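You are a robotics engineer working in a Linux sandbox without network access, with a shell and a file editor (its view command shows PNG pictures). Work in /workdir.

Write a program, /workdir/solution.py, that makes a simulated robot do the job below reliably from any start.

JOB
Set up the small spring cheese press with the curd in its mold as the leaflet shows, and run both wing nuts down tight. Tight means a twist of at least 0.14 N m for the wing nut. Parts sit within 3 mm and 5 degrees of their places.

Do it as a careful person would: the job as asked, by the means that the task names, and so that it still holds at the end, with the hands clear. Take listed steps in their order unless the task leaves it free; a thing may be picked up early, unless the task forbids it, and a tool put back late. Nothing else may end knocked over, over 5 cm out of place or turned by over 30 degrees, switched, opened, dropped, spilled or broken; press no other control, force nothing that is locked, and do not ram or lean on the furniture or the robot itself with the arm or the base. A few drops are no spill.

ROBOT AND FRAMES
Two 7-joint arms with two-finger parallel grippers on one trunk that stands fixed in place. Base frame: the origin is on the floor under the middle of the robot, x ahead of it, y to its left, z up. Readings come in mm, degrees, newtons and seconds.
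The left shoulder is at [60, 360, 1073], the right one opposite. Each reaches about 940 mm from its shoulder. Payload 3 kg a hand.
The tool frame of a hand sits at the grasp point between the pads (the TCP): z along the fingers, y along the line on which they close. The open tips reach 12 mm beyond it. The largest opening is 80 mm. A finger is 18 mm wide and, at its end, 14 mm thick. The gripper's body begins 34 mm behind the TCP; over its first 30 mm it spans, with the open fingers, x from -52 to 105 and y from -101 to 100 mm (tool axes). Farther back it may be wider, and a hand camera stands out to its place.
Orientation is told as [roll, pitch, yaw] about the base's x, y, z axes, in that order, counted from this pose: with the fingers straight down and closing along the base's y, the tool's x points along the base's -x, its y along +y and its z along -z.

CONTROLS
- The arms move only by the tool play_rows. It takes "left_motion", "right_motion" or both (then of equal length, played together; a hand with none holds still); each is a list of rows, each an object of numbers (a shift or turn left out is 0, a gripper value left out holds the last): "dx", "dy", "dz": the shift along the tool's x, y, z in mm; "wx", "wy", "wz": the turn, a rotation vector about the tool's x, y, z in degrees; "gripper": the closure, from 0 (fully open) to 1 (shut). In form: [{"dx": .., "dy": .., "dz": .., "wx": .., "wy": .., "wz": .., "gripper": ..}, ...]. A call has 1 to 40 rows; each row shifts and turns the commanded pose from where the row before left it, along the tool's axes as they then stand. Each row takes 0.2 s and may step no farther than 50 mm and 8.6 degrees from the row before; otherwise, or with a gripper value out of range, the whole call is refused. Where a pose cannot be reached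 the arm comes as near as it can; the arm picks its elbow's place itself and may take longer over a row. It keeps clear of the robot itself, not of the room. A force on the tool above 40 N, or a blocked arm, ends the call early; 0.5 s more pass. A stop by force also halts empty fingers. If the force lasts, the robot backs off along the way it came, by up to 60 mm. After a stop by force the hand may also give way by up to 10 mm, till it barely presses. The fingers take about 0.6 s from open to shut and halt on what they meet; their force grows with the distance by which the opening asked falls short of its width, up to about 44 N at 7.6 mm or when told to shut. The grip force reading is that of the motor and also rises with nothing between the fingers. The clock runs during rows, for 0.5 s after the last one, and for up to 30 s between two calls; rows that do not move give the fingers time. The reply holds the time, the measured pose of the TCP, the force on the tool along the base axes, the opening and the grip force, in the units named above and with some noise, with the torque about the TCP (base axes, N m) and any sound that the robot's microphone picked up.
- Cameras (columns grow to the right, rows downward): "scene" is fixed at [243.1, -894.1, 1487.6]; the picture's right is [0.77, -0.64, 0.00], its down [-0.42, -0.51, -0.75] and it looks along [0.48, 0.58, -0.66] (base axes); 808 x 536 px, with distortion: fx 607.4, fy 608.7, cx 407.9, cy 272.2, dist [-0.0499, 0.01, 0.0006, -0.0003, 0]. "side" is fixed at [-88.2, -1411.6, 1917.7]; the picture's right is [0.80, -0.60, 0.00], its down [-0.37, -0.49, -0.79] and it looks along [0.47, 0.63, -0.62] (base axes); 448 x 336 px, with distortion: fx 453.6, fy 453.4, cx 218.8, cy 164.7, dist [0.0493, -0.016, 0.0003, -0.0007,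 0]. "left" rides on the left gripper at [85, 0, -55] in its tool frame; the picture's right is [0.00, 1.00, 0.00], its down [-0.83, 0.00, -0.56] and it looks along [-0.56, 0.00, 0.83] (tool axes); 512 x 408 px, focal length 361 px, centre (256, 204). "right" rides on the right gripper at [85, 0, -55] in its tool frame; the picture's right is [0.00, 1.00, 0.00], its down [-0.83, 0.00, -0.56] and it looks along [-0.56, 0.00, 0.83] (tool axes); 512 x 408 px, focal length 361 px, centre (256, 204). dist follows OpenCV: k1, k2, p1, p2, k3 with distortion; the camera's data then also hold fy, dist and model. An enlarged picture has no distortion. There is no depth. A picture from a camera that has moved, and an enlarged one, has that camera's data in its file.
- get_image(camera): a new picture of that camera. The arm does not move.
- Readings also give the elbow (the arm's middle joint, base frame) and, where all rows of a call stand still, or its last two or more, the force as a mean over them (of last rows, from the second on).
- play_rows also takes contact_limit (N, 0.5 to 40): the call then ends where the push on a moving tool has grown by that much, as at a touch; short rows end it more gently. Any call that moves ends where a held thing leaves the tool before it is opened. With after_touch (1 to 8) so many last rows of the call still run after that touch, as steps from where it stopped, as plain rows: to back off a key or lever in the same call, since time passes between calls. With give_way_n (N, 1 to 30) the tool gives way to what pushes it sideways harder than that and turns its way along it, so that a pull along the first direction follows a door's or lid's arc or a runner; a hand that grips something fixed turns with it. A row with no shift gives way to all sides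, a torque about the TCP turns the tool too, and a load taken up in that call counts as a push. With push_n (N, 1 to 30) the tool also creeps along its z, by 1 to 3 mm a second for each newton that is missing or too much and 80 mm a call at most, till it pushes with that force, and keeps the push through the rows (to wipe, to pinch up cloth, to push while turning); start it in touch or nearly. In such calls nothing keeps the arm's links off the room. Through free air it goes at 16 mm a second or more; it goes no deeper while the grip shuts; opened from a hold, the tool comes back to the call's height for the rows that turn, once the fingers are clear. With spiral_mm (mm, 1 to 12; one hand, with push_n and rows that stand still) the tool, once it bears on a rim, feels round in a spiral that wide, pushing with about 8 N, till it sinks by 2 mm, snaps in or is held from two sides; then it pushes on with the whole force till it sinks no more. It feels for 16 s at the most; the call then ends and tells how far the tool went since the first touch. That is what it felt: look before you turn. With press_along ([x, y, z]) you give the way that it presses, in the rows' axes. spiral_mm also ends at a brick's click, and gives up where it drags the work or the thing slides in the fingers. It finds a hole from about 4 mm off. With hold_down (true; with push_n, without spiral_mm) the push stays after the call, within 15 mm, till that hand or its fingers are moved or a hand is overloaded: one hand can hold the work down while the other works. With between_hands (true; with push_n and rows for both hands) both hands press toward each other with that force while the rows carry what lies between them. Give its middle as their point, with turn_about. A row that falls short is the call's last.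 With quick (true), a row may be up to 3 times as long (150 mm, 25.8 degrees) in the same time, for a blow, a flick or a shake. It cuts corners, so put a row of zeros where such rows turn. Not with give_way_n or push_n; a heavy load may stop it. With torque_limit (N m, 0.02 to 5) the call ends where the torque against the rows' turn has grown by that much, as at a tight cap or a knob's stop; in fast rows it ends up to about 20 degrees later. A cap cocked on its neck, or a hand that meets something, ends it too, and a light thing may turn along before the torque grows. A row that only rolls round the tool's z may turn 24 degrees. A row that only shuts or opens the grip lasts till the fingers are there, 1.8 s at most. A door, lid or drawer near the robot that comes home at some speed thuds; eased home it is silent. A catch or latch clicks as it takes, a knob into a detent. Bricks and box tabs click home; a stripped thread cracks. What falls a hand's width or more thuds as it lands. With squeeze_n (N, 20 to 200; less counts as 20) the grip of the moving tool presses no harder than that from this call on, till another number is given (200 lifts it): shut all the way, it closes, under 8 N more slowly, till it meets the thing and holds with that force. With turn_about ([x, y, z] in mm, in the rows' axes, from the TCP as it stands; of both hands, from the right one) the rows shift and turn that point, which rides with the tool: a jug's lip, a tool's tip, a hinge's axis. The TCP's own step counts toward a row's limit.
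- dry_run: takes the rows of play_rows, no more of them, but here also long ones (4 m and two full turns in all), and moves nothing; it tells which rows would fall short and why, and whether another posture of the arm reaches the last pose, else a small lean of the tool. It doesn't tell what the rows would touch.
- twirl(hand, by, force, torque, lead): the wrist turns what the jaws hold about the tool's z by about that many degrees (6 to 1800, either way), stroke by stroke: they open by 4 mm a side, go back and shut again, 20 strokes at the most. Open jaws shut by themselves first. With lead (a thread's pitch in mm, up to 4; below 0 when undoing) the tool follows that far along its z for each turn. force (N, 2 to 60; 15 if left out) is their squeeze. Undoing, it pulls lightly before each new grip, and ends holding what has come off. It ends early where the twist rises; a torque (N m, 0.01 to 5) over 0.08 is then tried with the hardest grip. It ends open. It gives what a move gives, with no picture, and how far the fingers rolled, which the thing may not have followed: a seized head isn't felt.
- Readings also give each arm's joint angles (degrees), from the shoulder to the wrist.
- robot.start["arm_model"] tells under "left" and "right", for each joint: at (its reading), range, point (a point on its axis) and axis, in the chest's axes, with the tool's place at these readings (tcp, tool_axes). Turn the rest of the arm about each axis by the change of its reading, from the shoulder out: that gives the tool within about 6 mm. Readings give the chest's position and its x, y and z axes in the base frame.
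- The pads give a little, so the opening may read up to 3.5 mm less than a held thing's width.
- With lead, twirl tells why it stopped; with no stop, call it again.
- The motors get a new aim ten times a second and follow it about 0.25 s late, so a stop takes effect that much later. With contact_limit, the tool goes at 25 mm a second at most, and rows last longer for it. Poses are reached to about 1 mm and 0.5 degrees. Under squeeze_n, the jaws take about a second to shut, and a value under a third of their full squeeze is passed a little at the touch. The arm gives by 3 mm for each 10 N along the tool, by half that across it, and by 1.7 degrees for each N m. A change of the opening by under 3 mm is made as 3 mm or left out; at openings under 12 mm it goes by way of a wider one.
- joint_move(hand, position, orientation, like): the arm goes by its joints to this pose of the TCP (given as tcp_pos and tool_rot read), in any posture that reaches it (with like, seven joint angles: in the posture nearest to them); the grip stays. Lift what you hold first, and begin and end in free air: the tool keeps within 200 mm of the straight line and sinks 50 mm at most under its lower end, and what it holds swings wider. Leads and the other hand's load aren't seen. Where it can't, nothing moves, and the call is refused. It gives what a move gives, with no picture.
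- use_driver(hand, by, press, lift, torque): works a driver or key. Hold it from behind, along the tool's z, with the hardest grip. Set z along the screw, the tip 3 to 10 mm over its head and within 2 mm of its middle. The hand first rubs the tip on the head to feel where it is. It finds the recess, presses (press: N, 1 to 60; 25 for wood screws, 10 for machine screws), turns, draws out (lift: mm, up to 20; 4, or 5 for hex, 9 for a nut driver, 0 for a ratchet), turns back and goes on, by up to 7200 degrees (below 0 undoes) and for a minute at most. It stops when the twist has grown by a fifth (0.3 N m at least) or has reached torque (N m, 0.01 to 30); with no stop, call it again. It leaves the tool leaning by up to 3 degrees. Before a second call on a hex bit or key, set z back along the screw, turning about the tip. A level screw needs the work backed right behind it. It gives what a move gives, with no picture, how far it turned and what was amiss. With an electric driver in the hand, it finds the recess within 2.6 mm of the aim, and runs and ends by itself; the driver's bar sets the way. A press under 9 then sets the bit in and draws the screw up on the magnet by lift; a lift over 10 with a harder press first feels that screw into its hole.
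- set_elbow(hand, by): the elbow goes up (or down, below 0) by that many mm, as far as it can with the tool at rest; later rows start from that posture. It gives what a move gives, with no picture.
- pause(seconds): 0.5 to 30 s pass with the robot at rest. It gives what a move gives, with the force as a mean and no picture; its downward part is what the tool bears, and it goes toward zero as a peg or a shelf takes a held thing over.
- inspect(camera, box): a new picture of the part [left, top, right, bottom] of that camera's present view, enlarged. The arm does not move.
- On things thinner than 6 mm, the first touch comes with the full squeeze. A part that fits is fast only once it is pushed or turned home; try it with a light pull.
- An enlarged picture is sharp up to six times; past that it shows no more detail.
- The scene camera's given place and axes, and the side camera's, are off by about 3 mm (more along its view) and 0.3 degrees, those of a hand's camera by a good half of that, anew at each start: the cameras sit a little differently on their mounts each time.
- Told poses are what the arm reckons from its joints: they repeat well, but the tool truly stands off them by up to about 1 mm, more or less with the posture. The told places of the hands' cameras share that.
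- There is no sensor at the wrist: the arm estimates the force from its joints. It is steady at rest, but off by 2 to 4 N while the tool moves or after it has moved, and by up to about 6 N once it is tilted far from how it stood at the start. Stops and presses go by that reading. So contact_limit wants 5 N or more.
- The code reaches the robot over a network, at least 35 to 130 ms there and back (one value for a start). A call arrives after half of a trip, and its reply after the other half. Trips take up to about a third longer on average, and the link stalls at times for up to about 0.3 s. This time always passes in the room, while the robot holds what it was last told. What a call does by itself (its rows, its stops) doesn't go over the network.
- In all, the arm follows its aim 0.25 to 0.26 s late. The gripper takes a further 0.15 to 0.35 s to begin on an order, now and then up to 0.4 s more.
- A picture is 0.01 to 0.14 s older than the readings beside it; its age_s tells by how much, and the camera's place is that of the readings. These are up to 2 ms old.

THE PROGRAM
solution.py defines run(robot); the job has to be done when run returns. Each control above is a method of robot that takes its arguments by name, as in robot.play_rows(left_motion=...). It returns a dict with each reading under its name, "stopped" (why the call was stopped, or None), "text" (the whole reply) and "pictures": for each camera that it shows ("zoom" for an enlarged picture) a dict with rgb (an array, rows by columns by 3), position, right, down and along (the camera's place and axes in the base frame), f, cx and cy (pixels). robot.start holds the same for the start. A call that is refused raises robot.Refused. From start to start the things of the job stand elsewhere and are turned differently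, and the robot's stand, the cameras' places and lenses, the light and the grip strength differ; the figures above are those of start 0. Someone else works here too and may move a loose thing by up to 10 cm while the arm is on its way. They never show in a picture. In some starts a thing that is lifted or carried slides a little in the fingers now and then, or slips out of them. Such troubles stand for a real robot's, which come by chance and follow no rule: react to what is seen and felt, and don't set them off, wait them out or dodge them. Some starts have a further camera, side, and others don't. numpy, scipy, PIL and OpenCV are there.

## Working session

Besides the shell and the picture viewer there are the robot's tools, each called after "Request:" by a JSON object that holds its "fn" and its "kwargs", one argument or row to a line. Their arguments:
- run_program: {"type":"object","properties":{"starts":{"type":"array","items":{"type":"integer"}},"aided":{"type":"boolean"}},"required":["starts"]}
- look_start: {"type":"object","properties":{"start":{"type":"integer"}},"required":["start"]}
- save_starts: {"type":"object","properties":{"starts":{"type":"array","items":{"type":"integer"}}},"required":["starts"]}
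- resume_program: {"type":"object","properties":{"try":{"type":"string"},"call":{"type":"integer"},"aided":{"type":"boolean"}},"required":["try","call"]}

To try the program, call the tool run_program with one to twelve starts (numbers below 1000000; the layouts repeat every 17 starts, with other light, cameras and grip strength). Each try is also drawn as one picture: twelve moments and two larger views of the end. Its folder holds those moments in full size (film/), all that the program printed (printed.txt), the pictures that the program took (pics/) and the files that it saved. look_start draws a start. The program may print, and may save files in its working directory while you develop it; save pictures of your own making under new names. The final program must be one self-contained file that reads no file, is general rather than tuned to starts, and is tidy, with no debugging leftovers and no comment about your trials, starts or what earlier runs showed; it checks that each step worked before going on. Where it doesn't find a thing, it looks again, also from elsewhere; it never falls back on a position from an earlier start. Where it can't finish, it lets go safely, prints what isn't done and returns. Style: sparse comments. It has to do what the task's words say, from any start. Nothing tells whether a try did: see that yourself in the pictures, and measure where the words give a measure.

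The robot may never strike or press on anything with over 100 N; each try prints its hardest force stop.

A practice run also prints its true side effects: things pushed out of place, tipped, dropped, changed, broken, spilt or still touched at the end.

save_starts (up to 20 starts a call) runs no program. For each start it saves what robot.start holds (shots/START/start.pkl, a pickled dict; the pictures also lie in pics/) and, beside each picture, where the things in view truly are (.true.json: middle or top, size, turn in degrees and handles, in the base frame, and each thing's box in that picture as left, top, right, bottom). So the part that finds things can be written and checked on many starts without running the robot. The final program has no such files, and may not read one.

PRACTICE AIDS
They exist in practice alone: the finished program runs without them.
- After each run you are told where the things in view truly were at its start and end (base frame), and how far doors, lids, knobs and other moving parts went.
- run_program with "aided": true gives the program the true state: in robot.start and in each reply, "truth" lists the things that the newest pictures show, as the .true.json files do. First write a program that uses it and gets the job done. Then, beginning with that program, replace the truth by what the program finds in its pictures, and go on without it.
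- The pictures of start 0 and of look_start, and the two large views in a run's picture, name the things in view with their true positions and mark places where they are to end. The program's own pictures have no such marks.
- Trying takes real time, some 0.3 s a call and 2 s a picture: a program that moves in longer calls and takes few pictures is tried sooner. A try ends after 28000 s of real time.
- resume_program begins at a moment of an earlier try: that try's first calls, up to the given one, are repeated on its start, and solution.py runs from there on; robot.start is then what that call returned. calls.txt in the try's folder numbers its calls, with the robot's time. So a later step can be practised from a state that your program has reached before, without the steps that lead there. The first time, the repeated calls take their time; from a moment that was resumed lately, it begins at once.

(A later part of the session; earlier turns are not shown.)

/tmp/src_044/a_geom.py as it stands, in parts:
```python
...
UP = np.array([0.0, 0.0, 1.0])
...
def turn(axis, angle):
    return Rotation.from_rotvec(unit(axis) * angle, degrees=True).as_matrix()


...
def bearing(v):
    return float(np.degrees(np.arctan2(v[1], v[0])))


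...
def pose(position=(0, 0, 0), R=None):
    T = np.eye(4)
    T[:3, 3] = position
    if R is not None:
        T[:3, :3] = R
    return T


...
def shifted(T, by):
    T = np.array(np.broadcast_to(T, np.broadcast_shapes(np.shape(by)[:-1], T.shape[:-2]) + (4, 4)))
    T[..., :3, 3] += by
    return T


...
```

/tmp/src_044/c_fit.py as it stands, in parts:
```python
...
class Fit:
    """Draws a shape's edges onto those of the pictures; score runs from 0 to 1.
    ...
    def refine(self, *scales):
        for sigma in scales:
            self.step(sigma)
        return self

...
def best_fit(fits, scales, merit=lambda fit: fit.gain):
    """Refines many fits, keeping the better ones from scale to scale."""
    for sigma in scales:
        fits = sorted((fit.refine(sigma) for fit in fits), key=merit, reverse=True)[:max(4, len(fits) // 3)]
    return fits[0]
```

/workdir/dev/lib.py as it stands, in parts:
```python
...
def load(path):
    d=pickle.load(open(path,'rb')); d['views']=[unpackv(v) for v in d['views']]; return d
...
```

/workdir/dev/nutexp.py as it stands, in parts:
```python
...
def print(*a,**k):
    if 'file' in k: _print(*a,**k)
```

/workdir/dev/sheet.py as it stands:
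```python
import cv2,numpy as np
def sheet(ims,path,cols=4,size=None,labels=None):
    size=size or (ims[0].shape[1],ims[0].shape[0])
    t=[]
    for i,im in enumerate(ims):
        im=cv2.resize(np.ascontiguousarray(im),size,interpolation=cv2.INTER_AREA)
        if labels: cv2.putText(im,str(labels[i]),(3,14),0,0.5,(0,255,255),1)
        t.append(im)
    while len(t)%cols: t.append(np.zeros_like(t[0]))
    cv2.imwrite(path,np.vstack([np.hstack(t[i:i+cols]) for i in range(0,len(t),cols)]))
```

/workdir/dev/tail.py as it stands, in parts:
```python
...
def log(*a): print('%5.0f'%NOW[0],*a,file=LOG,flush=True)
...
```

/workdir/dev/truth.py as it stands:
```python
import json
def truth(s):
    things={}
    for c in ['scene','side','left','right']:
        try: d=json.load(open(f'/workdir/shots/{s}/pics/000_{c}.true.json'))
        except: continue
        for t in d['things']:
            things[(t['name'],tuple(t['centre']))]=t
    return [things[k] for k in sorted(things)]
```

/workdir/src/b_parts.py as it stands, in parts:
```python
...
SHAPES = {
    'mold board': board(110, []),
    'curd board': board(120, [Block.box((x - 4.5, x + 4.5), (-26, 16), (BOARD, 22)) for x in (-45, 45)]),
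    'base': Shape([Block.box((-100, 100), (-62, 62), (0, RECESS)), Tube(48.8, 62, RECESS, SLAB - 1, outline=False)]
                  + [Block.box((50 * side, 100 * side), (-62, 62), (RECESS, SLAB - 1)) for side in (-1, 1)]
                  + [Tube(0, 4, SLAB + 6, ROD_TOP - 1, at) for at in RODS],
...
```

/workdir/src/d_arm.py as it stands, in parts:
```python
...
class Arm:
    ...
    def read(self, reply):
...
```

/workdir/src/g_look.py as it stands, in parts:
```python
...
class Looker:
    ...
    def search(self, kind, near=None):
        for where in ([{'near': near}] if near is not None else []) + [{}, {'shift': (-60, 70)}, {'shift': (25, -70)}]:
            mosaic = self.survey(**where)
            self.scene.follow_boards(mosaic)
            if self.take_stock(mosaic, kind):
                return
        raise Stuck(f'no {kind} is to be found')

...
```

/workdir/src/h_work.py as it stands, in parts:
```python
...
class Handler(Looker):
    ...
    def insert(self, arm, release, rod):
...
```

Request:
{"fn": "run_program", "kwargs": {
  "starts": [90,91,92,93,94,95]
}}

```text
start 90: the program ran to its end; ended at 2081 s after 1454 calls; force stops 1, the hardest at 40 N; side effects: none; picture: runs/049_start90/film.png
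truly, at the start (base frame, mm): spring press base middle [816.0, -192.0, 825.0], turned 5.0 degrees; whey dish middle [820.0, 188.0, 768.0], turned -120.0 degrees; cheese mold middle [800.0, 15.0, 787.0], turned -90.0 degrees; drained curd middle [839.0, -385.0, 778.0], turned -90.0 degrees; maple follower middle [860.0, -523.0, 773.0], turned -103.0 degrees; walnut pusher middle [931.0, -485.0, 760.0], turned 78.0 degrees; oak crossbar middle [755.0, -465.0, 774.0], turned -90.0 degrees; spring cup middle [638.0, 76.0, 756.0], turned 127.0 degrees; press spring middle [662.0, 138.0, 771.0], turned -28.0 degrees; wide washer middle [685.0, 55.0, 766.0], turned -90.0 degrees; spring cup middle [685.0, -375.0, 762.0], turned -90.0 degrees; press spring middle [670.0, -624.0, 759.0], turned 41.0 degrees; wide washer middle [685.0, -495.0, 766.0], turned -90.0 degrees; wing nut middle [723.0, -14.0, 765.0], turned -21.0 degrees; wing nut middle [749.0, -610.0, 753.0], turned -41.0 degrees; curd board middle [760.0, -465.0, 758.0], turned -90.0 degrees
truly, at the end (base frame, mm): spring press base middle [691.0, -182.0, 825.0], turned -6.0 degrees; whey dish middle [691.0, -184.0, 772.0], turned -115.0 degrees; cheese mold middle [691.0, -183.0, 795.0], turned -96.0 degrees; drained curd middle [690.0, -184.0, 786.0], turned -79.0 degrees; maple follower middle [691.0, -183.0, 823.0], turned -108.0 degrees; walnut pusher middle [691.0, -182.0, 834.0], turned 123.0 degrees; oak crossbar middle [691.0, -182.0, 856.0], turned -6.0 degrees; spring cup middle [617.0, -174.0, 868.0], turned 146.0 degrees; press spring middle [616.0, -174.0, 880.0], turned -28.0 degrees; wide washer middle [616.0, -174.0, 895.0], turned -96.0 degrees; spring cup middle [765.0, -190.0,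 868.0], turned -88.0 degrees; press spring middle [765.0, -190.0, 880.0], turned 34.0 degrees; wide washer middle [765.0, -191.0, 895.0], turned -96.0 degrees; wing nut middle [616.0, -174.0, 908.0], turned -61.0 degrees; wing nut middle [765.0, -191.0, 908.0], turned 45.0 degrees
trying again: stopped in row 3 (right hand): the held thing left the tool; the commanded pose is now the measured one
trying again: stopped in row 3 (left hand): the held thing left the tool; the commanded pose is now the measured one
trying again: the dish is not where it was
trying again: stopped in row 1 (right hand): the held thing left the tool; the commanded pose is now the measured one
trying again: stopped in row 4 (right hand): the held thing left the tool; the commanded pose is now the measured one
trying again: stopped in row 7 (right hand): the held thing left the tool; the commanded pose is now the measured one
trying again: the nut has left the hand
trying again: the jaws did not close on the nut as they should
trying again: the arm finds no way there
real 2866 sim 2081 cpu 266 rss 401

start 91: the program ran to its end; ended at 1924 s after 1232 calls; force stops 0; side effects: none; picture: runs/049_start91/film.png
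truly, at the start (base frame, mm): spring press base middle [850.0, -209.0, 825.0], turned 176.0 degrees; whey dish middle [774.0, 211.0, 768.0], turned 153.0 degrees; cheese mold middle [798.0, 50.0, 787.0], turned 133.0 degrees; drained curd middle [839.0, -385.0, 778.0], turned -90.0 degrees; maple follower middle [920.0, -418.0, 761.0], turned -68.0 degrees; walnut pusher middle [819.0, -512.0, 772.0], turned 94.0 degrees; oak crossbar middle [755.0, -465.0, 774.0], turned -90.0 degrees; spring cup middle [627.0, 88.0, 750.0], turned 115.0 degrees; press spring middle [886.0, 164.0, 759.0], turned -50.0 degrees; wide washer middle [685.0, 55.0, 766.0], turned -90.0 degrees; spring cup middle [685.0, -375.0, 762.0], turned -90.0 degrees; press spring middle [714.0, -585.0, 771.0], turned -4.0 degrees; wide washer middle [685.0, -495.0, 766.0], turned -90.0 degrees; wing nut middle [680.0, -233.0, 753.0], turned 170.0 degrees; wing nut middle [622.0, -609.0, 753.0], turned 38.0 degrees
truly, at the end (base frame, mm): spring press base middle [695.0, -185.0, 825.0], turned 158.0 degrees; whey dish middle [695.0, -184.0, 772.0], turned 84.0 degrees; cheese mold middle [695.0, -184.0, 795.0], turned 125.0 degrees; drained curd middle [693.0, -184.0, 786.0], turned -98.0 degrees; maple follower middle [695.0, -184.0, 823.0], turned -135.0 degrees; walnut pusher middle [695.0, -184.0, 834.0], turned 71.0 degrees; oak crossbar middle [695.0, -186.0, 856.0], turned -23.0 degrees; spring cup middle [626.0, -156.0, 868.0], turned 107.0 degrees; press spring middle [625.0, -157.0, 880.0], turned -58.0 degrees; wide washer middle [626.0, -157.0, 895.0], turned -97.0 degrees; spring cup middle [764.0, -214.0, 868.0], turned -97.0 degrees; press spring middle [764.0, -215.0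, 880.0], turned -12.0 degrees; wide washer middle [764.0, -214.0, 895.0], turned -59.0 degrees; wing nut middle [626.0, -157.0, 908.0], turned 117.0 degrees; wing nut middle [764.0, -214.0, 908.0], turned -77.0 degrees
trying again: stopped in row 4 (left hand): the held thing left the tool; the commanded pose is now the measured one
trying again: stopped in row 15 (left hand): the held thing left the tool; the commanded pose is now the measured one
trying again: the jaws did not close on the curd as they should
real 2748 sim 1924 cpu 214 rss 383

start 92: the program ran to its end; ended at 1685 s after 1112 calls; force stops 0; side effects: none; picture: runs/049_start92/film.png
truly, at the start (base frame, mm): spring press base middle [734.0, -189.0, 825.0], turned -12.0 degrees; whey dish middle [816.0, 251.0, 765.0], turned -6.0 degrees; cheese mold middle [753.0, 101.0, 787.0], turned -82.0 degrees; drained curd middle [839.0, -335.0, 778.0], turned -90.0 degrees; maple follower middle [913.0, -508.0, 761.0], turned -11.0 degrees; walnut pusher middle [926.0, -419.0, 760.0], turned -30.0 degrees; oak crossbar middle [755.0, -415.0, 774.0], turned -90.0 degrees; spring cup middle [690.0, 193.0, 762.0], turned -87.0 degrees; press spring middle [646.0, 205.0, 771.0], turned -168.0 degrees; wide washer middle [633.0, 125.0, 766.0], turned -82.0 degrees; spring cup middle [658.0, -321.0, 762.0], turned -23.0 degrees; press spring middle [679.0, -523.0, 771.0], turned -158.0 degrees; wide washer middle [685.0, -445.0, 766.0], turned -90.0 degrees; wing nut middle [679.0, 49.0, 765.0], turned 76.0 degrees; wing nut middle [630.0, -444.0, 755.0], turned 3.0 degrees; curd board middle [760.0, -415.0, 758.0], turned -90.0 degrees
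truly, at the end (base frame, mm): spring press base middle [690.0, -96.0, 825.0], turned -54.0 degrees; whey dish middle [690.0, -96.0, 772.0], turned 89.0 degrees; cheese mold middle [690.0, -96.0, 795.0], turned -90.0 degrees; drained curd middle [689.0, -95.0, 786.0], turned -101.0 degrees; maple follower middle [690.0, -95.0, 823.0], turned 50.0 degrees; walnut pusher middle [690.0, -95.0, 834.0], turned 57.0 degrees; oak crossbar middle [690.0, -96.0, 856.0], turned -54.0 degrees; spring cup middle [646.0, -35.0, 868.0], turned -97.0 degrees; press spring middle [646.0, -34.0, 880.0], turned -177.0 degrees; wide washer middle [646.0, -35.0, 895.0], turned -91.0 degrees; spring cup middle [734.0, -156.0, 868.0], turned -31.0 degrees; press spring middle [733.0, -157.0, 880.0], turned -167.0 degrees; wide washer middle [734.0, -156.0, 895.0], turned -105.0 degrees; wing nut middle [646.0, -36.0, 908.0], turned -124.0 degrees; wing nut middle [734.0, -157.0, 908.0], turned -65.0 degrees
trying again: the jaws did not close on the nut as they should
real 2470 sim 1685 cpu 225 rss 380

start 93: the program ran to its end; ended at 1958 s after 1306 calls; force stops 1, the hardest at 40 N; side effects: none; picture: runs/049_start93/film.png
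truly, at the start (base frame, mm): spring press base middle [797.0, -173.0, 825.0], turned -92.0 degrees; whey dish middle [825.0, 205.0, 768.0], turned -59.0 degrees; cheese mold middle [766.0, 28.0, 787.0], turned 4.0 degrees; drained curd middle [839.0, -385.0, 778.0], turned -90.0 degrees; maple follower middle [915.0, -464.0, 761.0], turned 37.0 degrees; walnut pusher middle [894.0, -553.0, 767.0], turned -155.0 degrees; oak crossbar middle [755.0, -465.0, 774.0], turned -90.0 degrees; spring cup middle [899.0, 88.0, 750.0], turned -163.0 degrees; press spring middle [705.0, 114.0, 771.0], turned 111.0 degrees; wide washer middle [685.0, 55.0, 766.0], turned -90.0 degrees; spring cup middle [702.0, -388.0, 762.0], turned -91.0 degrees; press spring middle [726.0, -615.0, 759.0], turned -118.0 degrees; wide washer middle [685.0, -495.0, 766.0], turned -90.0 degrees; wing nut middle [653.0, -29.0, 765.0], turned 37.0 degrees; wing nut middle [632.0, -618.0, 753.0], turned 27.0 degrees; cheese mold board middle [760.0, 85.0, 758.0], turned -90.0 degrees
truly, at the end (base frame, mm): spring press base middle [711.0, -180.0, 825.0], turned -57.0 degrees; whey dish middle [711.0, -181.0, 772.0], turned 153.0 degrees; cheese mold middle [711.0, -180.0, 795.0], turned -22.0 degrees; drained curd middle [710.0, -182.0, 786.0], turned -104.0 degrees; maple follower middle [712.0, -181.0, 823.0], turned 10.0 degrees; walnut pusher middle [711.0, -180.0, 834.0], turned -163.0 degrees; oak crossbar middle [711.0, -181.0, 856.0], turned -56.0 degrees; spring cup middle [670.0, -117.0, 868.0], turned -160.0 degrees; press spring middle [669.0, -117.0, 880.0], turned 102.0 degrees; wide washer middle [670.0, -118.0, 895.0], turned -101.0 degrees; spring cup middle [752.0,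 -243.0, 868.0], turned -102.0 degrees; press spring middle [752.0, -243.0, 880.0], turned -122.0 degrees; wide washer middle [753.0, -243.0, 895.0], turned -27.0 degrees; wing nut middle [670.0, -118.0, 908.0], turned 10.0 degrees; wing nut middle [753.0, -243.0, 908.0], turned 114.0 degrees
trying again: the jaws did not close on the curd as they should
trying again: the jaws did not close on the curd as they should
trying again: the curd is not where it was
trying again: the jaws did not close on the curd as they should
trying again: the jaws did not close on the nut as they should
real 2774 sim 1958 cpu 273 rss 424

start 94: the program ran to its end; ended at 1713 s after 1128 calls; force stops 0; side effects: none; picture: runs/049_start94/film.png
truly, at the start (base frame, mm): spring press base middle [829.0, -213.0, 825.0], turned 150.0 degrees; whey dish middle [823.0, 155.0, 768.0], turned -123.0 degrees; cheese mold middle [748.0, 24.0, 787.0], turned 111.0 degrees; drained curd middle [839.0, -385.0, 778.0], turned -90.0 degrees; maple follower middle [904.0, -431.0, 767.0], turned -1.0 degrees; walnut pusher middle [923.0, -539.0, 760.0], turned -24.0 degrees; oak crossbar middle [755.0, -465.0, 774.0], turned -90.0 degrees; spring cup middle [639.0, 206.0, 756.0], turned 96.0 degrees; press spring middle [723.0, 199.0, 771.0], turned 121.0 degrees; wide washer middle [685.0, 55.0, 766.0], turned -90.0 degrees; spring cup middle [645.0, -394.0, 762.0], turned 142.0 degrees; press spring middle [649.0, -629.0, 759.0], turned 172.0 degrees; wide washer middle [685.0, -495.0, 766.0], turned -90.0 degrees; wing nut middle [750.0, -45.0, 765.0], turned 4.0 degrees; wing nut middle [625.0, -561.0, 753.0], turned -61.0 degrees; cheese mold board middle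 [760.0, 85.0, 758.0], turned -90.0 degrees
truly, at the end (base frame, mm): spring press base middle [701.0, -193.0, 825.0], turned 138.0 degrees; whey dish middle [702.0, -194.0, 772.0], turned -86.0 degrees; cheese mold middle [702.0, -196.0, 795.0], turned 65.0 degrees; drained curd middle [702.0, -196.0, 786.0], turned -117.0 degrees; maple follower middle [702.0, -194.0, 823.0], turned 67.0 degrees; walnut pusher middle [702.0, -195.0, 834.0], turned 27.0 degrees; oak crossbar middle [701.0, -194.0, 856.0], turned -42.0 degrees; spring cup middle [645.0, -143.0, 868.0], turned 73.0 degrees; press spring middle [646.0, -143.0, 880.0], turned 84.0 degrees; wide washer middle [645.0, -143.0, 895.0], turned -104.0 degrees; spring cup middle [756.0, -245.0, 868.0], turned 115.0 degrees; press spring middle [755.0, -245.0, 880.0], turned 146.0 degrees; wide washer middle [756.0, -245.0, 895.0], turned -111.0 degrees; wing nut middle [646.0, -143.0, 908.0], turned 98.0 degrees; wing nut middle [756.0, -244.0, 908.0], turned -82.0 degrees
trying again: stopped in row 9 (right hand): the held thing left the tool; the commanded pose is now the measured one
trying again: stopped in row 3 (right hand): the held thing left the tool; the commanded pose is now the measured one
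real 2452 sim 1713 cpu 209 rss 384

start 95: the program ran to its end; ended at 1575 s after 1083 calls; force stops 0; side effects: none; picture: runs/049_start95/film.png
truly, at the start (base frame, mm): spring press base middle [795.0, -231.0, 825.0], turned -164.0 degrees; whey dish middle [799.0, 167.0, 768.0], turned 139.0 degrees; cheese mold middle [800.0, 15.0, 787.0], turned -90.0 degrees; drained curd middle [839.0, -385.0, 778.0], turned -90.0 degrees; maple follower middle [901.0, -562.0, 767.0], turned 10.0 degrees; walnut pusher middle [929.0, -437.0, 760.0], turned -27.0 degrees; oak crossbar middle [755.0, -465.0, 774.0], turned -90.0 degrees; spring cup middle [623.0, 136.0, 750.0], turned 99.0 degrees; press spring middle [896.0, 132.0, 759.0], turned -92.0 degrees; wide washer middle [685.0, 55.0, 766.0], turned -90.0 degrees; spring cup middle [708.0, -374.0, 762.0], turned 18.0 degrees; press spring middle [730.0, -617.0, 759.0], turned 135.0 degrees; wide washer middle [685.0, -495.0, 766.0], turned -90.0 degrees; wing nut middle [685.0, -57.0, 753.0], turned -11.0 degrees; wing nut middle [641.0, -581.0, 765.0], turned -135.0 degrees; cheese mold board middle [760.0, 85.0, 758.0], turned -90.0 degrees
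truly, at the end (base frame, mm): spring press base middle [706.0, -180.0, 825.0], turned 158.0 degrees; whey dish middle [707.0, -180.0, 772.0], turned 74.0 degrees; cheese mold middle [707.0, -180.0, 795.0], turned -97.0 degrees; drained curd middle [706.0, -178.0, 786.0], turned -160.0 degrees; maple follower middle [707.0, -179.0, 823.0], turned 72.0 degrees; walnut pusher middle [708.0, -179.0, 834.0], turned 10.0 degrees; oak crossbar middle [706.0, -181.0, 856.0], turned -22.0 degrees; spring cup middle [637.0, -152.0, 868.0], turned 90.0 degrees; press spring middle [637.0, -151.0, 880.0], turned -76.0 degrees; wide washer middle [637.0, -153.0, 895.0], turned -97.0 degrees; spring cup middle [776.0, -208.0, 868.0], turned 11.0 degrees; press spring middle [775.0, -208.0, 880.0], turned 129.0 degrees; wide washer middle [775.0, -208.0, 895.0], turned -97.0 degrees; wing nut middle [637.0, -152.0, 908.0], turned -62.0 degrees; wing nut middle [776.0, -208.0, 908.0], turned 119.0 degrees
trying again: the jaws did not close on the curd as they should
real 2240 sim 1575 cpu 182 rss 413
```

```bash
cd /workdir; f() { grep -v "elbow raised" | sed "s/ q \[[^]]*\]//" | cut -c1-190; }; grep -E "OFF|guide.*follower|seated.*(mold|dish)" runs/049_start94/log.txt | f; for s in 90 93; do echo == $s; grep -B4 -A3 -E "STOP.*(above 40|over 40|force on)" runs/049_start$s/log.txt | f | head -12; done; echo; grep -E "CURD|grip 4|TROUBLE" runs/049_start93/log.txt | f | head -16
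```

```text
  375   seated True dish [ 1.19 -1.12 -0.72] lean 0.2
  482   seated True mold [-0.52 -0.59 -0.65] lean 0.1
  608   OFF #54 [ 1.58 -2.01  0.  ] 0.58
  634   OFF #56 [ 0.22 -0.05  0.  ] 0.59
  701   guide #62 follower 0.71 [ 709.9 -179.9  806.4] y-155 l0.4 moved [ 0.05  0.09 -0.08] 
== 90
  132   recognise #5 nut 0.57 [726.3  -4.6 765.1] y-21 l89.9 mid [722.7 -14.3 765.1] moved [ 0.1 -0.8 -0.4]
  132   plan nut n71 right grasp 2.4 [722.6 -14.4 772.2] y-111 s37.9 open 52 -> stage 2.0 [685.3 -10.3 773.9] y-15 s24.0 fall 0.0 lean 28 1.8s
  138   confirm moved [ 0.02 -0.12  0.16]
  139     grip 52.5 r [723.3 -14.7 818.7] y-111 s38.0 err [ 0.7 -0.3  0.1] F [-2.3, -1.0, 1.1] M -0.02 w 51.8 0.1 
  143     STOP r [723.1 -15.4 772.9] y-111 s38.0 err [ 0.5 -0.9  2.8] F [0.0, -0.7, 2.9] M 0.0 w 51.8 0.1 ["stopped in row 11 (right hand): the force on the tool changed by as much as was as
  143     lowered False 2.6 over the level F [ 0.  -0.7  2.9]
  144     grip 0.0 r [723.  -15.3 772.9] y-111 s38.0 err [ 0.4 -0.8  0.2] F [0.1, -0.3, 2.5] M -0.01 w 36.7 17.6 
  145     grip 0.0 r [723.  -15.3 772.9] y-111 s38.0 err [ 0.4 -0.8  0.2] F [0.0, -0.3, 2.5] M -0.04 w 36.4 35.3 
--
 1066   plan cup n1 right grasp 0.0 [638.4  75.1 783.5] y-0 s8.4 open 0 -> final 0.4 [ 619.6 -173.3  876.6] y26 s8.1 fall 0.2 lean 0 0.0s
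 1066   plan cup n1 right grasp 0.0 [638.4  75.1 783.5] y-0 s8.4 open 0 -> final 0.4 [ 619.6 -173.3  876.6] y26 s8.1 fall 0.2 lean 0 0.0s
 1073   feel #94 cup 0.69 shift [-0.06  0.01  0.01] turn [-0.2 -0.1 -0. ] w 24.5 18.0
== 93
  184   recognise #10 nut 0.60 [ 654.8 -221.6  754. ] y-16 l89.3 mid [ 652.  -231.5  754.1] moved [-0.   0.5  0.3]
  184   plan nut n94 right grasp 1.1 [ 652.2 -231.   759.5] y74 s25.3 open 52 -> stage 2.4 [ 665.  -220.8  760.2] y105 s36.0 fall 0.4 lean 28 3.1s
  190   confirm moved [-0.02  0.06  0.03]
  192     grip 52.5 r [ 652.4 -231.5  807.4] y74 s25.4 err [ 0.2 -0.6 -0.1] F [-0.3, -0.1, 3.5] M 0.11 w 52.8 0.0 
  199     STOP r [ 652.1 -230.9  760.3] y74 s25.4 err [ 0.3 -0.   2.8] F [0.1, -0.8, 3.3] M 0.1 w 52.8 0.0 ["stopped in row 12 (right hand): the force on the tool changed by as much as was a
  199     lowered False 2.8 over the level F [ 0.1 -0.8  3.3]
  200     grip 0.0 r [ 652.1 -230.8  760.3] y74 s25.4 err [0.3 0.1 0.1] F [0.2, -0.8, 3.3] M 0.1 w 36.9 17.5 
  201     grip 0.0 r [ 652.1 -230.8  760.3] y74 s25.4 err [0.3 0.1 0.1] F [0.2, -0.8, 3.4] M 0.11 w 36.5 24.6 
--
 1326   plan nut n1 right grasp 0.0 [ 642.9 -273.4  784.7] y56 s0.5 open 0 -> final 0.3 [ 657.8 -128.   917.7] y169 s0.0 fall 0.0 lean 0 0.0s
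 1326   plan nut n1 right grasp 0.0 [ 642.9 -273.4  784.7] y56 s0.5 open 0 -> final 0.3 [ 657.8 -128.   917.7] y169 s0.0 fall 0.0 lean 0 0.0s
 1336   feel #134 nut 0.70 shift [ 0.11 -0.03 -0.1 ] turn [-0.2 -0.2  0.1] w 15.2 18.6

  216     grip 45.5 r [ 663.3 -232.5  761. ] y120 s35.9 err [-0.1 -0.  -0. ] F [-0.4, -0.8, 2.4] M 0.31 w 45.6 0.1 
  291     grip 46.6 r [ 641.3 -273.1  761.7] y120 s0.4 err [-0.6  0.1 -0.7] F [0.9, 0.2, 1.9] M 0.22 w 46.7 0.1 
  503     grip 44.3 r [ 838.6 -386.5  789. ] y-15 s4.5 err [-0.4 -1.  -1.4] F [-0.3, 0.5, 0.8] M -0.06 w 44.8 1.9 
  504   CURD False 44.8 1.5
  505 TROUBLE the jaws did not close on the curd as they should
  539     grip 43.3 r [ 839.8 -386.5  793.7] y75 s4.5 err [ 0.6 -0.9  0.6] F [0.4, -0.1, 3.0] M 0.06 w 42.9 0.0 
  541   CURD False 42.9 0.1
  542 TROUBLE the jaws did not close on the curd as they should
  560 TROUBLE the curd is not where it was
  609     grip 44.3 r [ 846.6 -477.5  788.1] y0 s8.5 err [ 0.9 -0.7  1.6] F [-0.1, 1.4, 1.3] M 0.31 w 44.5 8.6 
  611   CURD False 44.8 1.5
  611 TROUBLE the jaws did not close on the curd as they should
  644     grip 43.3 r [ 847.4 -476.3  789. ] y90 s4.1 err [ 0.8 -0.9  2.2] F [0.5, -0.4, 1.2] M 0.07 w 44.5 3.1 
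  646   CURD True 44.1 3.3
  924     grip 46.0 r [ 752.9 -464.1  827.9] y90 s0.4 err [-2.3  1.   0.4] F [0.8, -0.2, 1.6] M 0.01 w 46.0 0.1 
  951     grip 40.5 r [ 706.5 -184.4  864. ] y131 s1.1 err [-1.3  0.3  0.1] F [-0.3, 0.2, 1.8] M 0.08 w 40.7 0.0 
```

```bash
cd /workdir && f() { grep -v "elbow raised" | sed "s/ q \[[^]]*\]//" | cut -c1-230; }; for s in 90 93; do grep -B3 -A3 -E "STOP" runs/049_start$s/log.txt >/dev/null; grep -n "STOP" runs/049_start$s/log.txt | grep -vE "changed by as much|left the tool|torque|twist" | f | head -4; done; sed -n '/CURD False 42.9/,/SEARCH/p' runs/049_start93/log.txt | f | cut -c1-150; sed -n '/CURD False 44.8/,/CURD False 42.9/p' runs/049_start93/log.txt | grep -E "recog|confirm|lowered" | head -3 | f; grep -h "CURD" runs/04[4579]*/log.txt | awk '{print $3,$5}' | sort | tr '\n' ';'
```

```text
529: 1568     STOP r [ 780.8 -562.   771.3] y127 s9.5 err [0.7 0.5 0.4] F [1.5, 0.4, 1.6] M 0.03 w 51.8 0.0 ['stops so far: 1, the hardest at 40 N', 'stopped in row 2 (right hand): the force on the tool passed its limit at 40 N (t
563: 1725     STOP r [ 617.2 -174.6  916.9] y-120 s1.1 err [-1.4 -0.3 -6.9] F [-1.5, -1.3, 0.2] M -0.05 w 57.6 0.1 ['stops so far: 1, the hardest at 40 N', 'fingers rolled: 1160.0', 'strokes: 7']
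571: 1813     STOP r [ 615.7 -173.2  909.8] y96 s0.8 err [-0.2 -0.1 -6.4] F [0.5, 1.5, 2.9] M 0.09 w 15.8 18.2 ['stops so far: 1, the hardest at 40 N', 'fingers rolled: 560.0', 'strokes: 5', 'stopped: the grip shut on nothing']
601: 1945     STOP r [ 765.4 -190.9  917.2] y-68 s0.2 err [ 0.8 -1.6 -4.8] F [0.2, 1.4, 1.8] M -0.02 w 57.6 0.0 ['stops so far: 1, the hardest at 40 N', 'fingers rolled: 1030.0', 'strokes: 7']
509: 1433     STOP r [ 678.9 -535.3  772.3] y86 s21.6 err [-0.8  0.6  0.4] F [-0.1, -1.2, 3.9] M 0.14 w 44.5 0.1 ['stops so far: 1, the hardest at 40 N', 'stopped in row 1 (right hand): the force on the tool passed its limit at 40
557: 1638     STOP r [ 657.6 -128.9  917.2] y-84 s0.1 err [-0.3 -0.2 -4. ] F [-0.4, 0.3, 1.0] M 0.11 w 57.8 0.0 ['stops so far: 1, the hardest at 40 N', 'fingers rolled: 1020.0', 'strokes: 7']
562: 1716     STOP r [ 657.2 -127.9  911.8] y-6 s0.1 err [-0.4  1.4 -5.3] F [1.7, -0.2, 1.8] M -0.06 w 16.0 19.6 ['stops so far: 1, the hardest at 40 N', 'fingers rolled: 701.0', 'strokes: 5', 'stopped: the grip shut on nothing']
582: 1843     STOP r [ 754.7 -243.1  916.2] y-110 s0.3 err [-1.5 -3.9 -4.9] F [0.4, 0.2, 1.3] M -0.04 w 57.8 0.0 ['stops so far: 1, the hardest at 40 N', 'fingers rolled: 1150.0', 'strokes: 7']
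  541   CURD False 42.9 0.1
  542     grip 63.5 r [ 839.8 -386.5  793.8] y75 s4.5 err [ 0.6 -0.9  0.7] F [0.4, -0.1, 2.9] M 0.05 w 63.8 0.2 
  542 TROUBLE the jaws did not close on the curd as they should
  548   plan curd n73 right grasp 4.6 [ 839.5 -386.4  787.7] y75 s4.6 open 64 -> final 1.2 [ 708.8 -186.5  799. ] y101 s4.0 fall 40.4 lean 0 0.2s
  554   guide #48 mold 0.55 [ 708.7 -186.   765.4] y-19 l0.2 moved [-0.04  0.14 -0.48] 
  554   plan curd n73 right grasp 5.6 [ 839.6 -386.   787.7] y60 s0.6 open 64 -> final 1.1 [ 708.7 -186.   798.5] y101 s0.0 fall 39.8 lean 0 0.2s
  560   recognise #49 curd 0.20 [ 832.7 -378.7  779. ] y0 l84.3 mid [ 832.7 -399.6  781.1] moved [ -7.  -13.8   5.4]
  560 TROUBLE the curd is not where it was
  564 SEARCH curd [ 839.82 -385.68  754.67]
  529   recognise #46 curd 0.60 [ 839.4 -385.8  756. ] y-0 l0.6 mid [ 839.3 -385.9  777. ] moved [-0.2 -0.3 -0.1]
  532   confirm moved [ 0.4   0.08 -1.35]
  538     lowered True -1.0 over the level F [ 0.3 -0.1  3. ]
False 0.1;False 0.2;False 1.4;False 1.5;False 1.5;False 2.1;False 2.9;True 1.7;True 1.8;True 17.1;True 2.0;True 2.2;True 2.2;True 2.2;True 2.2;True 2.4;True 2.4;True 2.5;True 2.6;True 2.6;True 2.6;True 2.6;True 2.7;True 2.7;True 2.8;True 2.8;True 2.9;True 3.3;True 3.3;True 3.6;
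```

```bash
cd /workdir && f() { grep -v "elbow raised" | sed "s/ q \[[^]]*\]//" | cut -c1-330; }; sed -n '524,533p' runs/049_start90/log.txt | f | cut -c1-330; echo; sed -n '504,513p' runs/049_start93/log.txt | f
```

```text
 1557   recognise #144 nut 0.62 [ 775.  -555.6  765.9] y38 l89.2 mid [ 781.3 -563.8  766. ] moved [ 0.3 -0.5  0.1]
 1557   plan nut n81 right grasp 1.1 [ 780.3 -562.5  771.3] y127 s9.2 open 52 -> stage 4.1 [ 799.2 -450.6  772.9] y90 s48.0 fall 0.6 lean 32 1.4s
 1561   confirm moved [-0.19 -0.03  0.07]
 1563     grip 52.5 r [ 780.  -562.2  819.7] y127 s9.5 err [-0.2  0.3  0.2] F [-0.6, 1.4, 1.6] M 0.1 w 51.8 0.0 
 1567     lowered True 1.8 over the level F [1.2 0.3 4.5]
 1568     STOP r [ 780.8 -562.   771.3] y127 s9.5 err [0.7 0.5 0.4] F [1.5, 0.4, 1.6] M 0.03 w 51.8 0.0 ['stops so far: 1, the hardest at 40 N', 'stopped in row 2 (right hand): the force on the tool passed its limit at 40 N (the readings are from after the stop); the commanded pose is now the measured one']
 1569     STOP r [ 780.5 -562.1  771.4] y127 s9.5 err [-0.3 -0.1  0.1] F [1.4, 0.2, 0.7] M -0.05 w 22.3 0.0 ['stops so far: 1, the hardest at 40 N', 'stopped in row 1 (right hand): the held thing left the tool; the commanded pose is now the measured one']
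 1569     grip 0.0 r [ 780.5 -562.1  771.4] y127 s9.5 err [0. 0. 0.] F [1.4, 0.2, 0.7] M -0.05 w 22.3 0.0 ['stops so far: 1, the hardest at 40 N', 'stopped in row 1 (right hand): the held thing left the tool; the commanded pose is now the measured one']
 1570     grip 52.5 r [ 780.5 -562.1  771.4] y127 s9.5 err [0. 0. 0.] F [1.3, 0.2, 0.7] M -0.03 w 52.6 0.1 ['stops so far: 1, the hardest at 40 N']
 1570 TROUBLE the jaws did not close on the nut as they should

 1417   plan nut n102 right grasp 1.2 [ 679.5 -536.4  772.3] y86 s21.8 open 52 -> stage 3.0 [ 682.5 -533.4  773.4] y45 s40.0 fall 0.2 lean 28 2.6s
 1424   confirm moved [-0.03  0.1   0.07]
 1425     grip 52.5 r [ 680.  -536.8  819.8] y86 s21.7 err [ 0.   0.  -0.1] F [0.5, -0.4, 1.3] M 0.14 w 52.1 0.1 
 1431     lowered True 1.9 over the level F [-0.9  0.5  9. ]
 1433     STOP r [ 678.9 -535.3  772.3] y86 s21.6 err [-0.8  0.6  0.4] F [-0.1, -1.2, 3.9] M 0.14 w 44.5 0.1 ['stops so far: 1, the hardest at 40 N', 'stopped in row 1 (right hand): the force on the tool passed its limit at 40 N (the readings are from after the stop); the commanded pose is now the measured one']
 1433     grip 0.0 r [ 678.9 -535.3  772.3] y86 s21.6 err [0. 0. 0.] F [-0.1, -1.2, 3.9] M 0.14 w 44.5 0.1 ['stops so far: 1, the hardest at 40 N', 'stopped in row 1 (right hand): the force on the tool passed its limit at 40 N (the readings are from after the stop); the commanded pose is now the measured one']
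 1434     grip 52.5 r [ 679.  -535.3  772.3] y86 s21.7 err [0.1 0.  0. ] F [-0.7, -1.1, 3.7] M 0.11 w 52.1 0.1 ['stops so far: 1, the hardest at 40 N']
 1434 TROUBLE the jaws did not close on the nut as they should
 1441   plan nut n105 right grasp 0.4 [ 679.3 -539.5  771.1] y86 s9.6 open 52 -> stage 3.7 [ 690.3 -552.7  776. ] y-90 s48.0 fall 0.0 lean 32 2.2s
```

```bash
cd /workdir && f() { grep -v "elbow raised" | sed "s/ q \[.*//" | cut -c1-150; }; sed -n '/CHECKPOINT centre/,/CHECKPOINT bar/p' runs/049_start94/log.txt | grep -E "TROUBLE|lowered|seat|guide|grip [2-9]" | f; grep -E "TROUBLE|PRESS" runs/049_start94/log.txt | f | cut -c1-70; cat > dev/drift.py <<'X'
import sys; sys.path.insert(0,'/workdir/dev')
from lib import *
# mold against base in every seat picture of the pusher and the bar
for run in sys.argv[1:]:
    out=[]
    for f in sorted(glob.glob(run+'/d/*_off_mold.pkl')+glob.glob(run+'/d/*_seat_bar.pkl')):
        d=load(f); n=f.split('/')[-1][:-4]
        if 'off' in n: last=d['pose']; continue
        views=d['views']; bar=d['pose']
        for v in views: v.covers=[c for c in v.covers if c[0] not in (SHAPES['mold'],SHAPES['dish'],SHAPES['base'])]+[(SHAPES['bar'],bar,0.5)]
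        T0=pose(np.r_[bar[:2,3],bar[2,3]-84])
        m=best_fit([Fit(SHAPES['mold'],shifted(T0,(x,y,0)),views,(3,3,0.3,.01,.01,.01)) for x in (0,-2,2) for y in (0,-2,2)],(1.2,0.7,0.5))
        for v in views: v.covers=v.covers+[(SHAPES['mold'],m.pose,0.5)]
        b=Fit(SHAPES['base'],pose(np.r_[bar[:2,3],bar[2,3]-104],turn(UP,bearing(bar[:3,0]))),views,(3,3,0.3,.001,.001,2)).refine(2,1.2,0.7,0.5)
        out.append('%s %s %.2f/%.2f'%(n[:3],np.round((m.pose-b.pose)[:2,3],1),m.score,b.score))
    print(run[-2:],' | '.join(out))
X
timeout 500 python3 dev/drift.py runs/049_start9[0-5] runs/044_start7[2457]
```

```text
  653     grip 61.0 r [ 918.2 -538.8  819.1] y165 s35.6 err [-0.4 -0.8  0.8] F [-0.7, -1.0, -1.2] M 0.27 w 60.9 0.1
  659     lowered True -0.2 over the level F [-2.1 -1.9 -2.6]
  685     lowered True -0.3 over the level F [-1.4  0.1 -2.1]
  687     grip 54.8 r [ 726.7 -647.1  769.3] y-120 s28.2 err [-0.2 -1.1  0.6] F [-1.4, 0.1, -1.8] M 0.15 w 54.9 0.1
  701   guide #62 follower 0.71 [ 709.9 -179.9  806.4] y-155 l0.4 moved [ 0.05  0.09 -0.08] 
  712     grip 61.0 r [ 727.4 -647.7  820.6] y-60 s3.9 err [-0.9 -0.5  1. ] F [0.1, -1.1, -0.8] M 0.14 w 60.9 0.0
  718     lowered True 0.2 over the level F [ 0.  -0.2 -0.3]
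  736     lowered True 0.3 over the level F [ 1.1  0.5 -0.3]
  738     lowered True 0.2 over the level F [ 1.1 -0.1 -0.9]
  739     grip 52.8 r [ 710.3 -180.7  841.9] y-66 s4.0 err [-0.4 -0.4  0.5] F [1.0, -0.3, -0.6] M 0.14 w 52.5 0.0
  746   seatfit #67 pusher 0.65 [ 709.7 -180.3  818.5] y-6 l0.4
  746   seated True pusher [-0.29 -0.31 -0.16] lean 0.4
  752   guide #68 rod 0.65 [ 640.6 -151.9  903.4] y-21 l0.1 moved [-0.42  1.46 -0.73] 
  756   guide #69 rod 0.67 [ 781.2 -204.3  903.1] y-21 l0.3 moved [-0.3   1.55 -0.99] 
  766     grip 46.0 r [ 752.1 -467.2  826.1] y-90 s3.9 err [0.2 0.3 0. ] F [-0.3, 0.4, 0.3] M 0.13 w 45.5 0.0
  772     lowered True -0.3 over the level F [-0.7 -0.1 -0.1]
  787     lowered True -0.2 over the level F [ 0.9  0.4 -1.3]
  791     lowered True 0.0 over the level F [0.1 0.7 0.3]
  792     grip 40.5 r [ 712.4 -178.6  861.2] y-21 s4.3 err [ 0.4  0.1 -0.4] F [0.2, 0.6, 0.9] M 0.21 w 40.2 0.2
  798   seatfit #74 bar 0.61 [ 711.3 -178.3  847.8] y-21 l0.5
  798   seated True bar [ 0.44 -0.15  0.06] lean 0.5
  402 TROUBLE stopped in row 9 (right hand): the held thing left the t
  507 TROUBLE stopped in row 3 (right hand): the held thing left the t
 1488   PRESS turned 0.3
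 1513   PRESS turned -17.4
 1682   PRESS turned -0.4
 1708   PRESS turned -4.4
90 088 [ 1.1 -0.1] 0.55/0.51 | 155 [ 0.4 -0. ] 0.54/0.53 | 157 [0.9 0. ] 0.50/0.53 | 160 [0.4 0.5] 0.48/0.48 | 162 [ 0.1 -0.1] 0.51/0.48
91 070 [0.3 0.3] 0.50/0.49 | 133 [-0.5  1.2] 0.51/0.51 | 135 [0.5 1.3] 0.52/0.52 | 137 [0.4 1.2] 0.49/0.49 | 139 [0.5 1.1] 0.50/0.49 | 141 [0.3 1.2] 0.50/0.52 | 143 [ 0.  -0.5] 0.60/0.50 | 146 [0.5 1.5] 0.47/0.50 | 148 [0.6 1.6] 0.50/0.49
92 074 [0.3 1. ] 0.43/0.47 | 132 [-0.2  0.7] 0.43/0.47 | 134 [0.3 0.8] 0.43/0.50 | 137 [0.3 0.5] 0.49/0.55 | 139 [0.8 1.5] 0.43/0.46
93 092 [-0.3  0.2] 0.50/0.49 | 156 [-0.2 -0.6] 0.51/0.50 | 158 [-0.2 -0.3] 0.48/0.48 | 161 [ 0.4 -0.3] 0.50/0.49 | 163 [0.1 0.1] 0.54/0.47
94 074 [-0.1 -0.5] 0.50/0.51 | 132 [ 0.9 -0.4] 0.50/0.47 | 134 [ 0.4 -3.1] 0.50/0.56 | 137 [ 1.  -2.4] 0.51/0.49 | 139 [ 1.2 -1.6] 0.52/0.48
95 068 [1.4 0.3] 0.50/0.55 | 125 [0.2 0.8] 0.45/0.49 | 127 [0.3 0.3] 0.54/0.55 | 130 [0.7 0.8] 0.46/0.50 | 132 [0.8 0.6] 0.46/0.48
72 057 [0.9 0.6] 0.47/0.44 | 134 [-0.3 -1.2] 0.44/0.48 | 136 [-0.2 -1.3] 0.44/0.55 | 139 [-0.2 -1.3] 0.44/0.55 | 141 [-1.2  1.3] 0.44/0.46
74 067 [ 0.1 -1.1] 0.53/0.47 | 132 [-0.8 -1.1] 0.52/0.50 | 134 [ 0.1 -1.3] 0.46/0.54 | 137 [-1.3 -1.6] 0.55/0.57 | 139 [-0.6 -0.2] 0.53/0.62
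75 073 [ 0.3 -0.3] 0.51/0.49 | 133 [ 0.9 -1.4] 0.52/0.50 | 135 [-0.2 -1.7] 0.49/0.55 | 139 [ 1.  -0.8] 0.48/0.55 | 141 [ 1.7 -0.6] 0.50/0.45
77 114 [1.4 0.9] 0.51/0.49 | 172 [0.7 0.2] 0.58/0.54 | 174 [-0.1 -0.7] 0.51/0.47 | 177 [1.7 0.6] 0.51/0.46 | 179 [3.4 2.1] 0.45/0.50
```

```bash
cd /workdir && python3 - <<'X'
import glob,re
for f in sorted(glob.glob('runs/04[4579]_*/log.txt')):
    L=open(f).read().split('\n'); out=[]; cur=None
    on=False
    for l in L:
        if '== tight' in l: on=True; out.append('|')
        if not on: continue
        m=re.search(r'TURN (-?\d+) .* M (\S+) .*',l)
        if m and cur is None: cur=(m.group(1),'T' if 'torque' in l else '-')
        m=re.search(r'PRESS turned (\S+)',l)
        if m and cur: out.append('%s%s>%s'%(*cur,m.group(1))); cur=None
    print(f[5:16],' '.join(out))
X
```

```text
044_start69 | 34T>-3.5 | 28T>-2.0
044_start72 | 26T>-0.0 | 28T>-5.3
044_start74 | 30T>-0.4 | 30T>-13.9
044_start75 | 32T>-8.0 | 29T>-0.0
044_start76 | 36->-0.0 36->0.1 36->-0.3 29T>-8.5 | 31T>-3.6
044_start77 | 28T>-4.2 | 26T>-16.5
045_start78 | 27T>-0.0 | 26T>-0.8
045_start79 | 25T>-0.1 | 29T>-0.2
045_start80 | 28T>0.0 | 35->-3.1
045_start81 | 25T>-0.0 | 32T>-8.7
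045_start82 | 25T>-0.0 | 35->-1.0 25T>-17.2
045_start83 | 27T>-4.4 | 29T>-3.4
047_start84 
047_start87 | 30T>-4.7 |
047_start88 | 28T>-6.3 | 34T>-0.8
047_start89 | 25T>0.3 | 25T>-14.1
049_start90 | 30T>-2.7 | 26T>-0.1
049_start91 | 36->0.1 36->-0.1 36->0.1 36->-0.1 28T>-10.3 | 30T>-1.1
049_start92 | 26T>-1.9 | 28T>-3.7
049_start93 | 26T>-0.3 | 29T>-6.7
049_start94 | 31T>-17.4 | 30T>-4.4
049_start95 | 33T>-3.8 | 26T>-0.1
```

```bash
cd /workdir && f() { grep -v "elbow raised" | sed "s/ q \[[^]]*\]//" | cut -c1-150; }; for r in 047_start89:-14.1 049_start94:-17.4 049_start95:-0.1; do grep -B9 "PRESS turned ${r#*:}" runs/${r%:*}/log.txt | grep -E "TURN|grip|lowered|PRESS|STOP" | f; echo; done
```

```text
 1669     grip 23.0 r [ 776.1 -178.8  949.6] y101 s0.2 err [-0.1  0.3  0. ] F [0.4, -0.8, -1.3] M 0.09 w 23.0 0.0 
 1673     lowered True -0.3 over the level F [ 1.3  1.2 -0.7]
 1676     STOP r [ 776.3 -178.4  914.3] y77 s0.3 err [0.1 0.7 0. ] F [0.0, 0.5, -1.9] M 0.47 w 20.9 9.9 ['stopped in row 15 (right hand): the torque g
 1676     TURN 25 sank 0.0 M 0.47 F [ 0.   0.5 -1.9] w 20.9 9.9 stopped in row 15 (right hand): the torque grew by the amount asked; the commanded pos
 1678     TURN 4 sank 0.2 M 0.17 F [-3.6 -1.  -0.8] w 16.2 9.6 None
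 1679     TURN -20 sank -0.2 M 0.2 F [ 2.   1.1 -0.6] w 23.4 0.0 None
 1680     grip 35.0 r [ 776.7 -178.9  914.4] y92 s0.1 err [-0.1  0.1  0.1] F [1.9, 1.1, -0.6] M 0.21 w 35.3 0.1 
 1686   PRESS turned -14.1

 1496     grip 23.0 r [ 638.5 -149.8  948.3] y106 s0.3 err [-0.   0.2 -0.3] F [-0.7, -0.3, 0.2] M 0.06 w 22.8 0.1 
 1500     lowered True -0.1 over the level F [ 0.2 -0.3  0.3]
 1504     STOP r [ 639.  -149.7  913.7] y75 s0.2 err [0.5 0.3 0.8] F [-1.0, -0.6, 0.4] M 0.12 w 23.4 0.2 ['stopped in row 17 (right hand): the torque 
 1504     TURN 31 sank -0.2 M 0.12 F [-1.  -0.6  0.4] w 23.4 0.2 stopped in row 17 (right hand): the torque grew by the amount asked; the commanded po
 1505     TURN 4 sank 0.4 M 0.1 F [-0.9 -0.9 -0.9] w 23.4 0.0 None
 1506     TURN -20 sank -0.1 M 0.15 F [-0.4  0.7 -1.5] w 23.4 0.1 None
 1507     grip 35.0 r [ 638.6 -149.9  913.8] y92 s0.2 err [-0.4  0.1  0.4] F [0.6, 0.0, -0.8] M 0.14 w 35.3 0.1 
 1513   PRESS turned -17.4

 1192     grip 56.0 r [ 638.  -151.   953.9] y141 s0.1 err [-0.3  1.2 -1.6] F [0.7, 1.7, 0.3] M 0.01 w 55.4 0.0 
 1197     lowered True 0.5 over the level F [0.8 2.3 1.4]
 1265     STOP r [ 636.4 -150.6  916.6] y-109 s0.1 err [-2.4  2.3 -5.8] F [1.2, -0.9, 0.3] M -0.02 w 57.7 0.1 ['fingers rolled: 1150.0', 'strokes: 7']
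 1281     grip 56.0 r [ 636.8 -150.6  951.4] y71 s0.1 err [ 0.4  0.5 -0.3] F [-0.7, 0.6, 1.2] M -0.05 w 55.7 0.0 
 1285     lowered True -0.2 over the level F [ 1.2 -0.2  0.3]
 1340     STOP r [ 636.1 -150.4  912.1] y100 s0.4 err [-0.3  0.7 -4.6] F [1.5, 0.5, 1.1] M -0.08 w 15.9 17.3 ['fingers rolled: 568.0', 'strokes: 5', '
 1347   PRESS turned -0.1
 1552     grip 23.0 r [ 776.4 -207.7  949.8] y104 s0.1 err [-0.5 -0.5 -0.3] F [0.6, 0.6, 2.0] M -0.17 w 23.2 0.1 
 1556     lowered True -0.1 over the level F [ 1.3 -0.6  2.6]
 1560     STOP r [ 776.7 -207.5  915. ] y78 s0.1 err [-0.9 -0.4 -0.4] F [1.5, 0.8, 1.8] M 0.19 w 20.3 6.8 ['stopped in row 15 (right hand): the torque
 1560     TURN 26 sank 0.0 M 0.19 F [1.5 0.8 1.8] w 20.3 6.8 stopped in row 15 (right hand): the torque grew by the amount asked; the commanded pose i
 1561     TURN 4 sank -0.2 M 0.13 F [1.3 1.5 1.4] w 23.2 0.2 None
 1562     TURN -20 sank 0.2 M -0.13 F [ 0.  -0.8  2.1] w 23.2 0.0 None
 1563     grip 35.0 r [ 776.8 -207.7  915.3] y94 s0.1 err [ 0.2 -0.5  0.3] F [0.0, 0.5, 0.6] M -0.1 w 35.1 0.1 
 1569   PRESS turned -0.1
```

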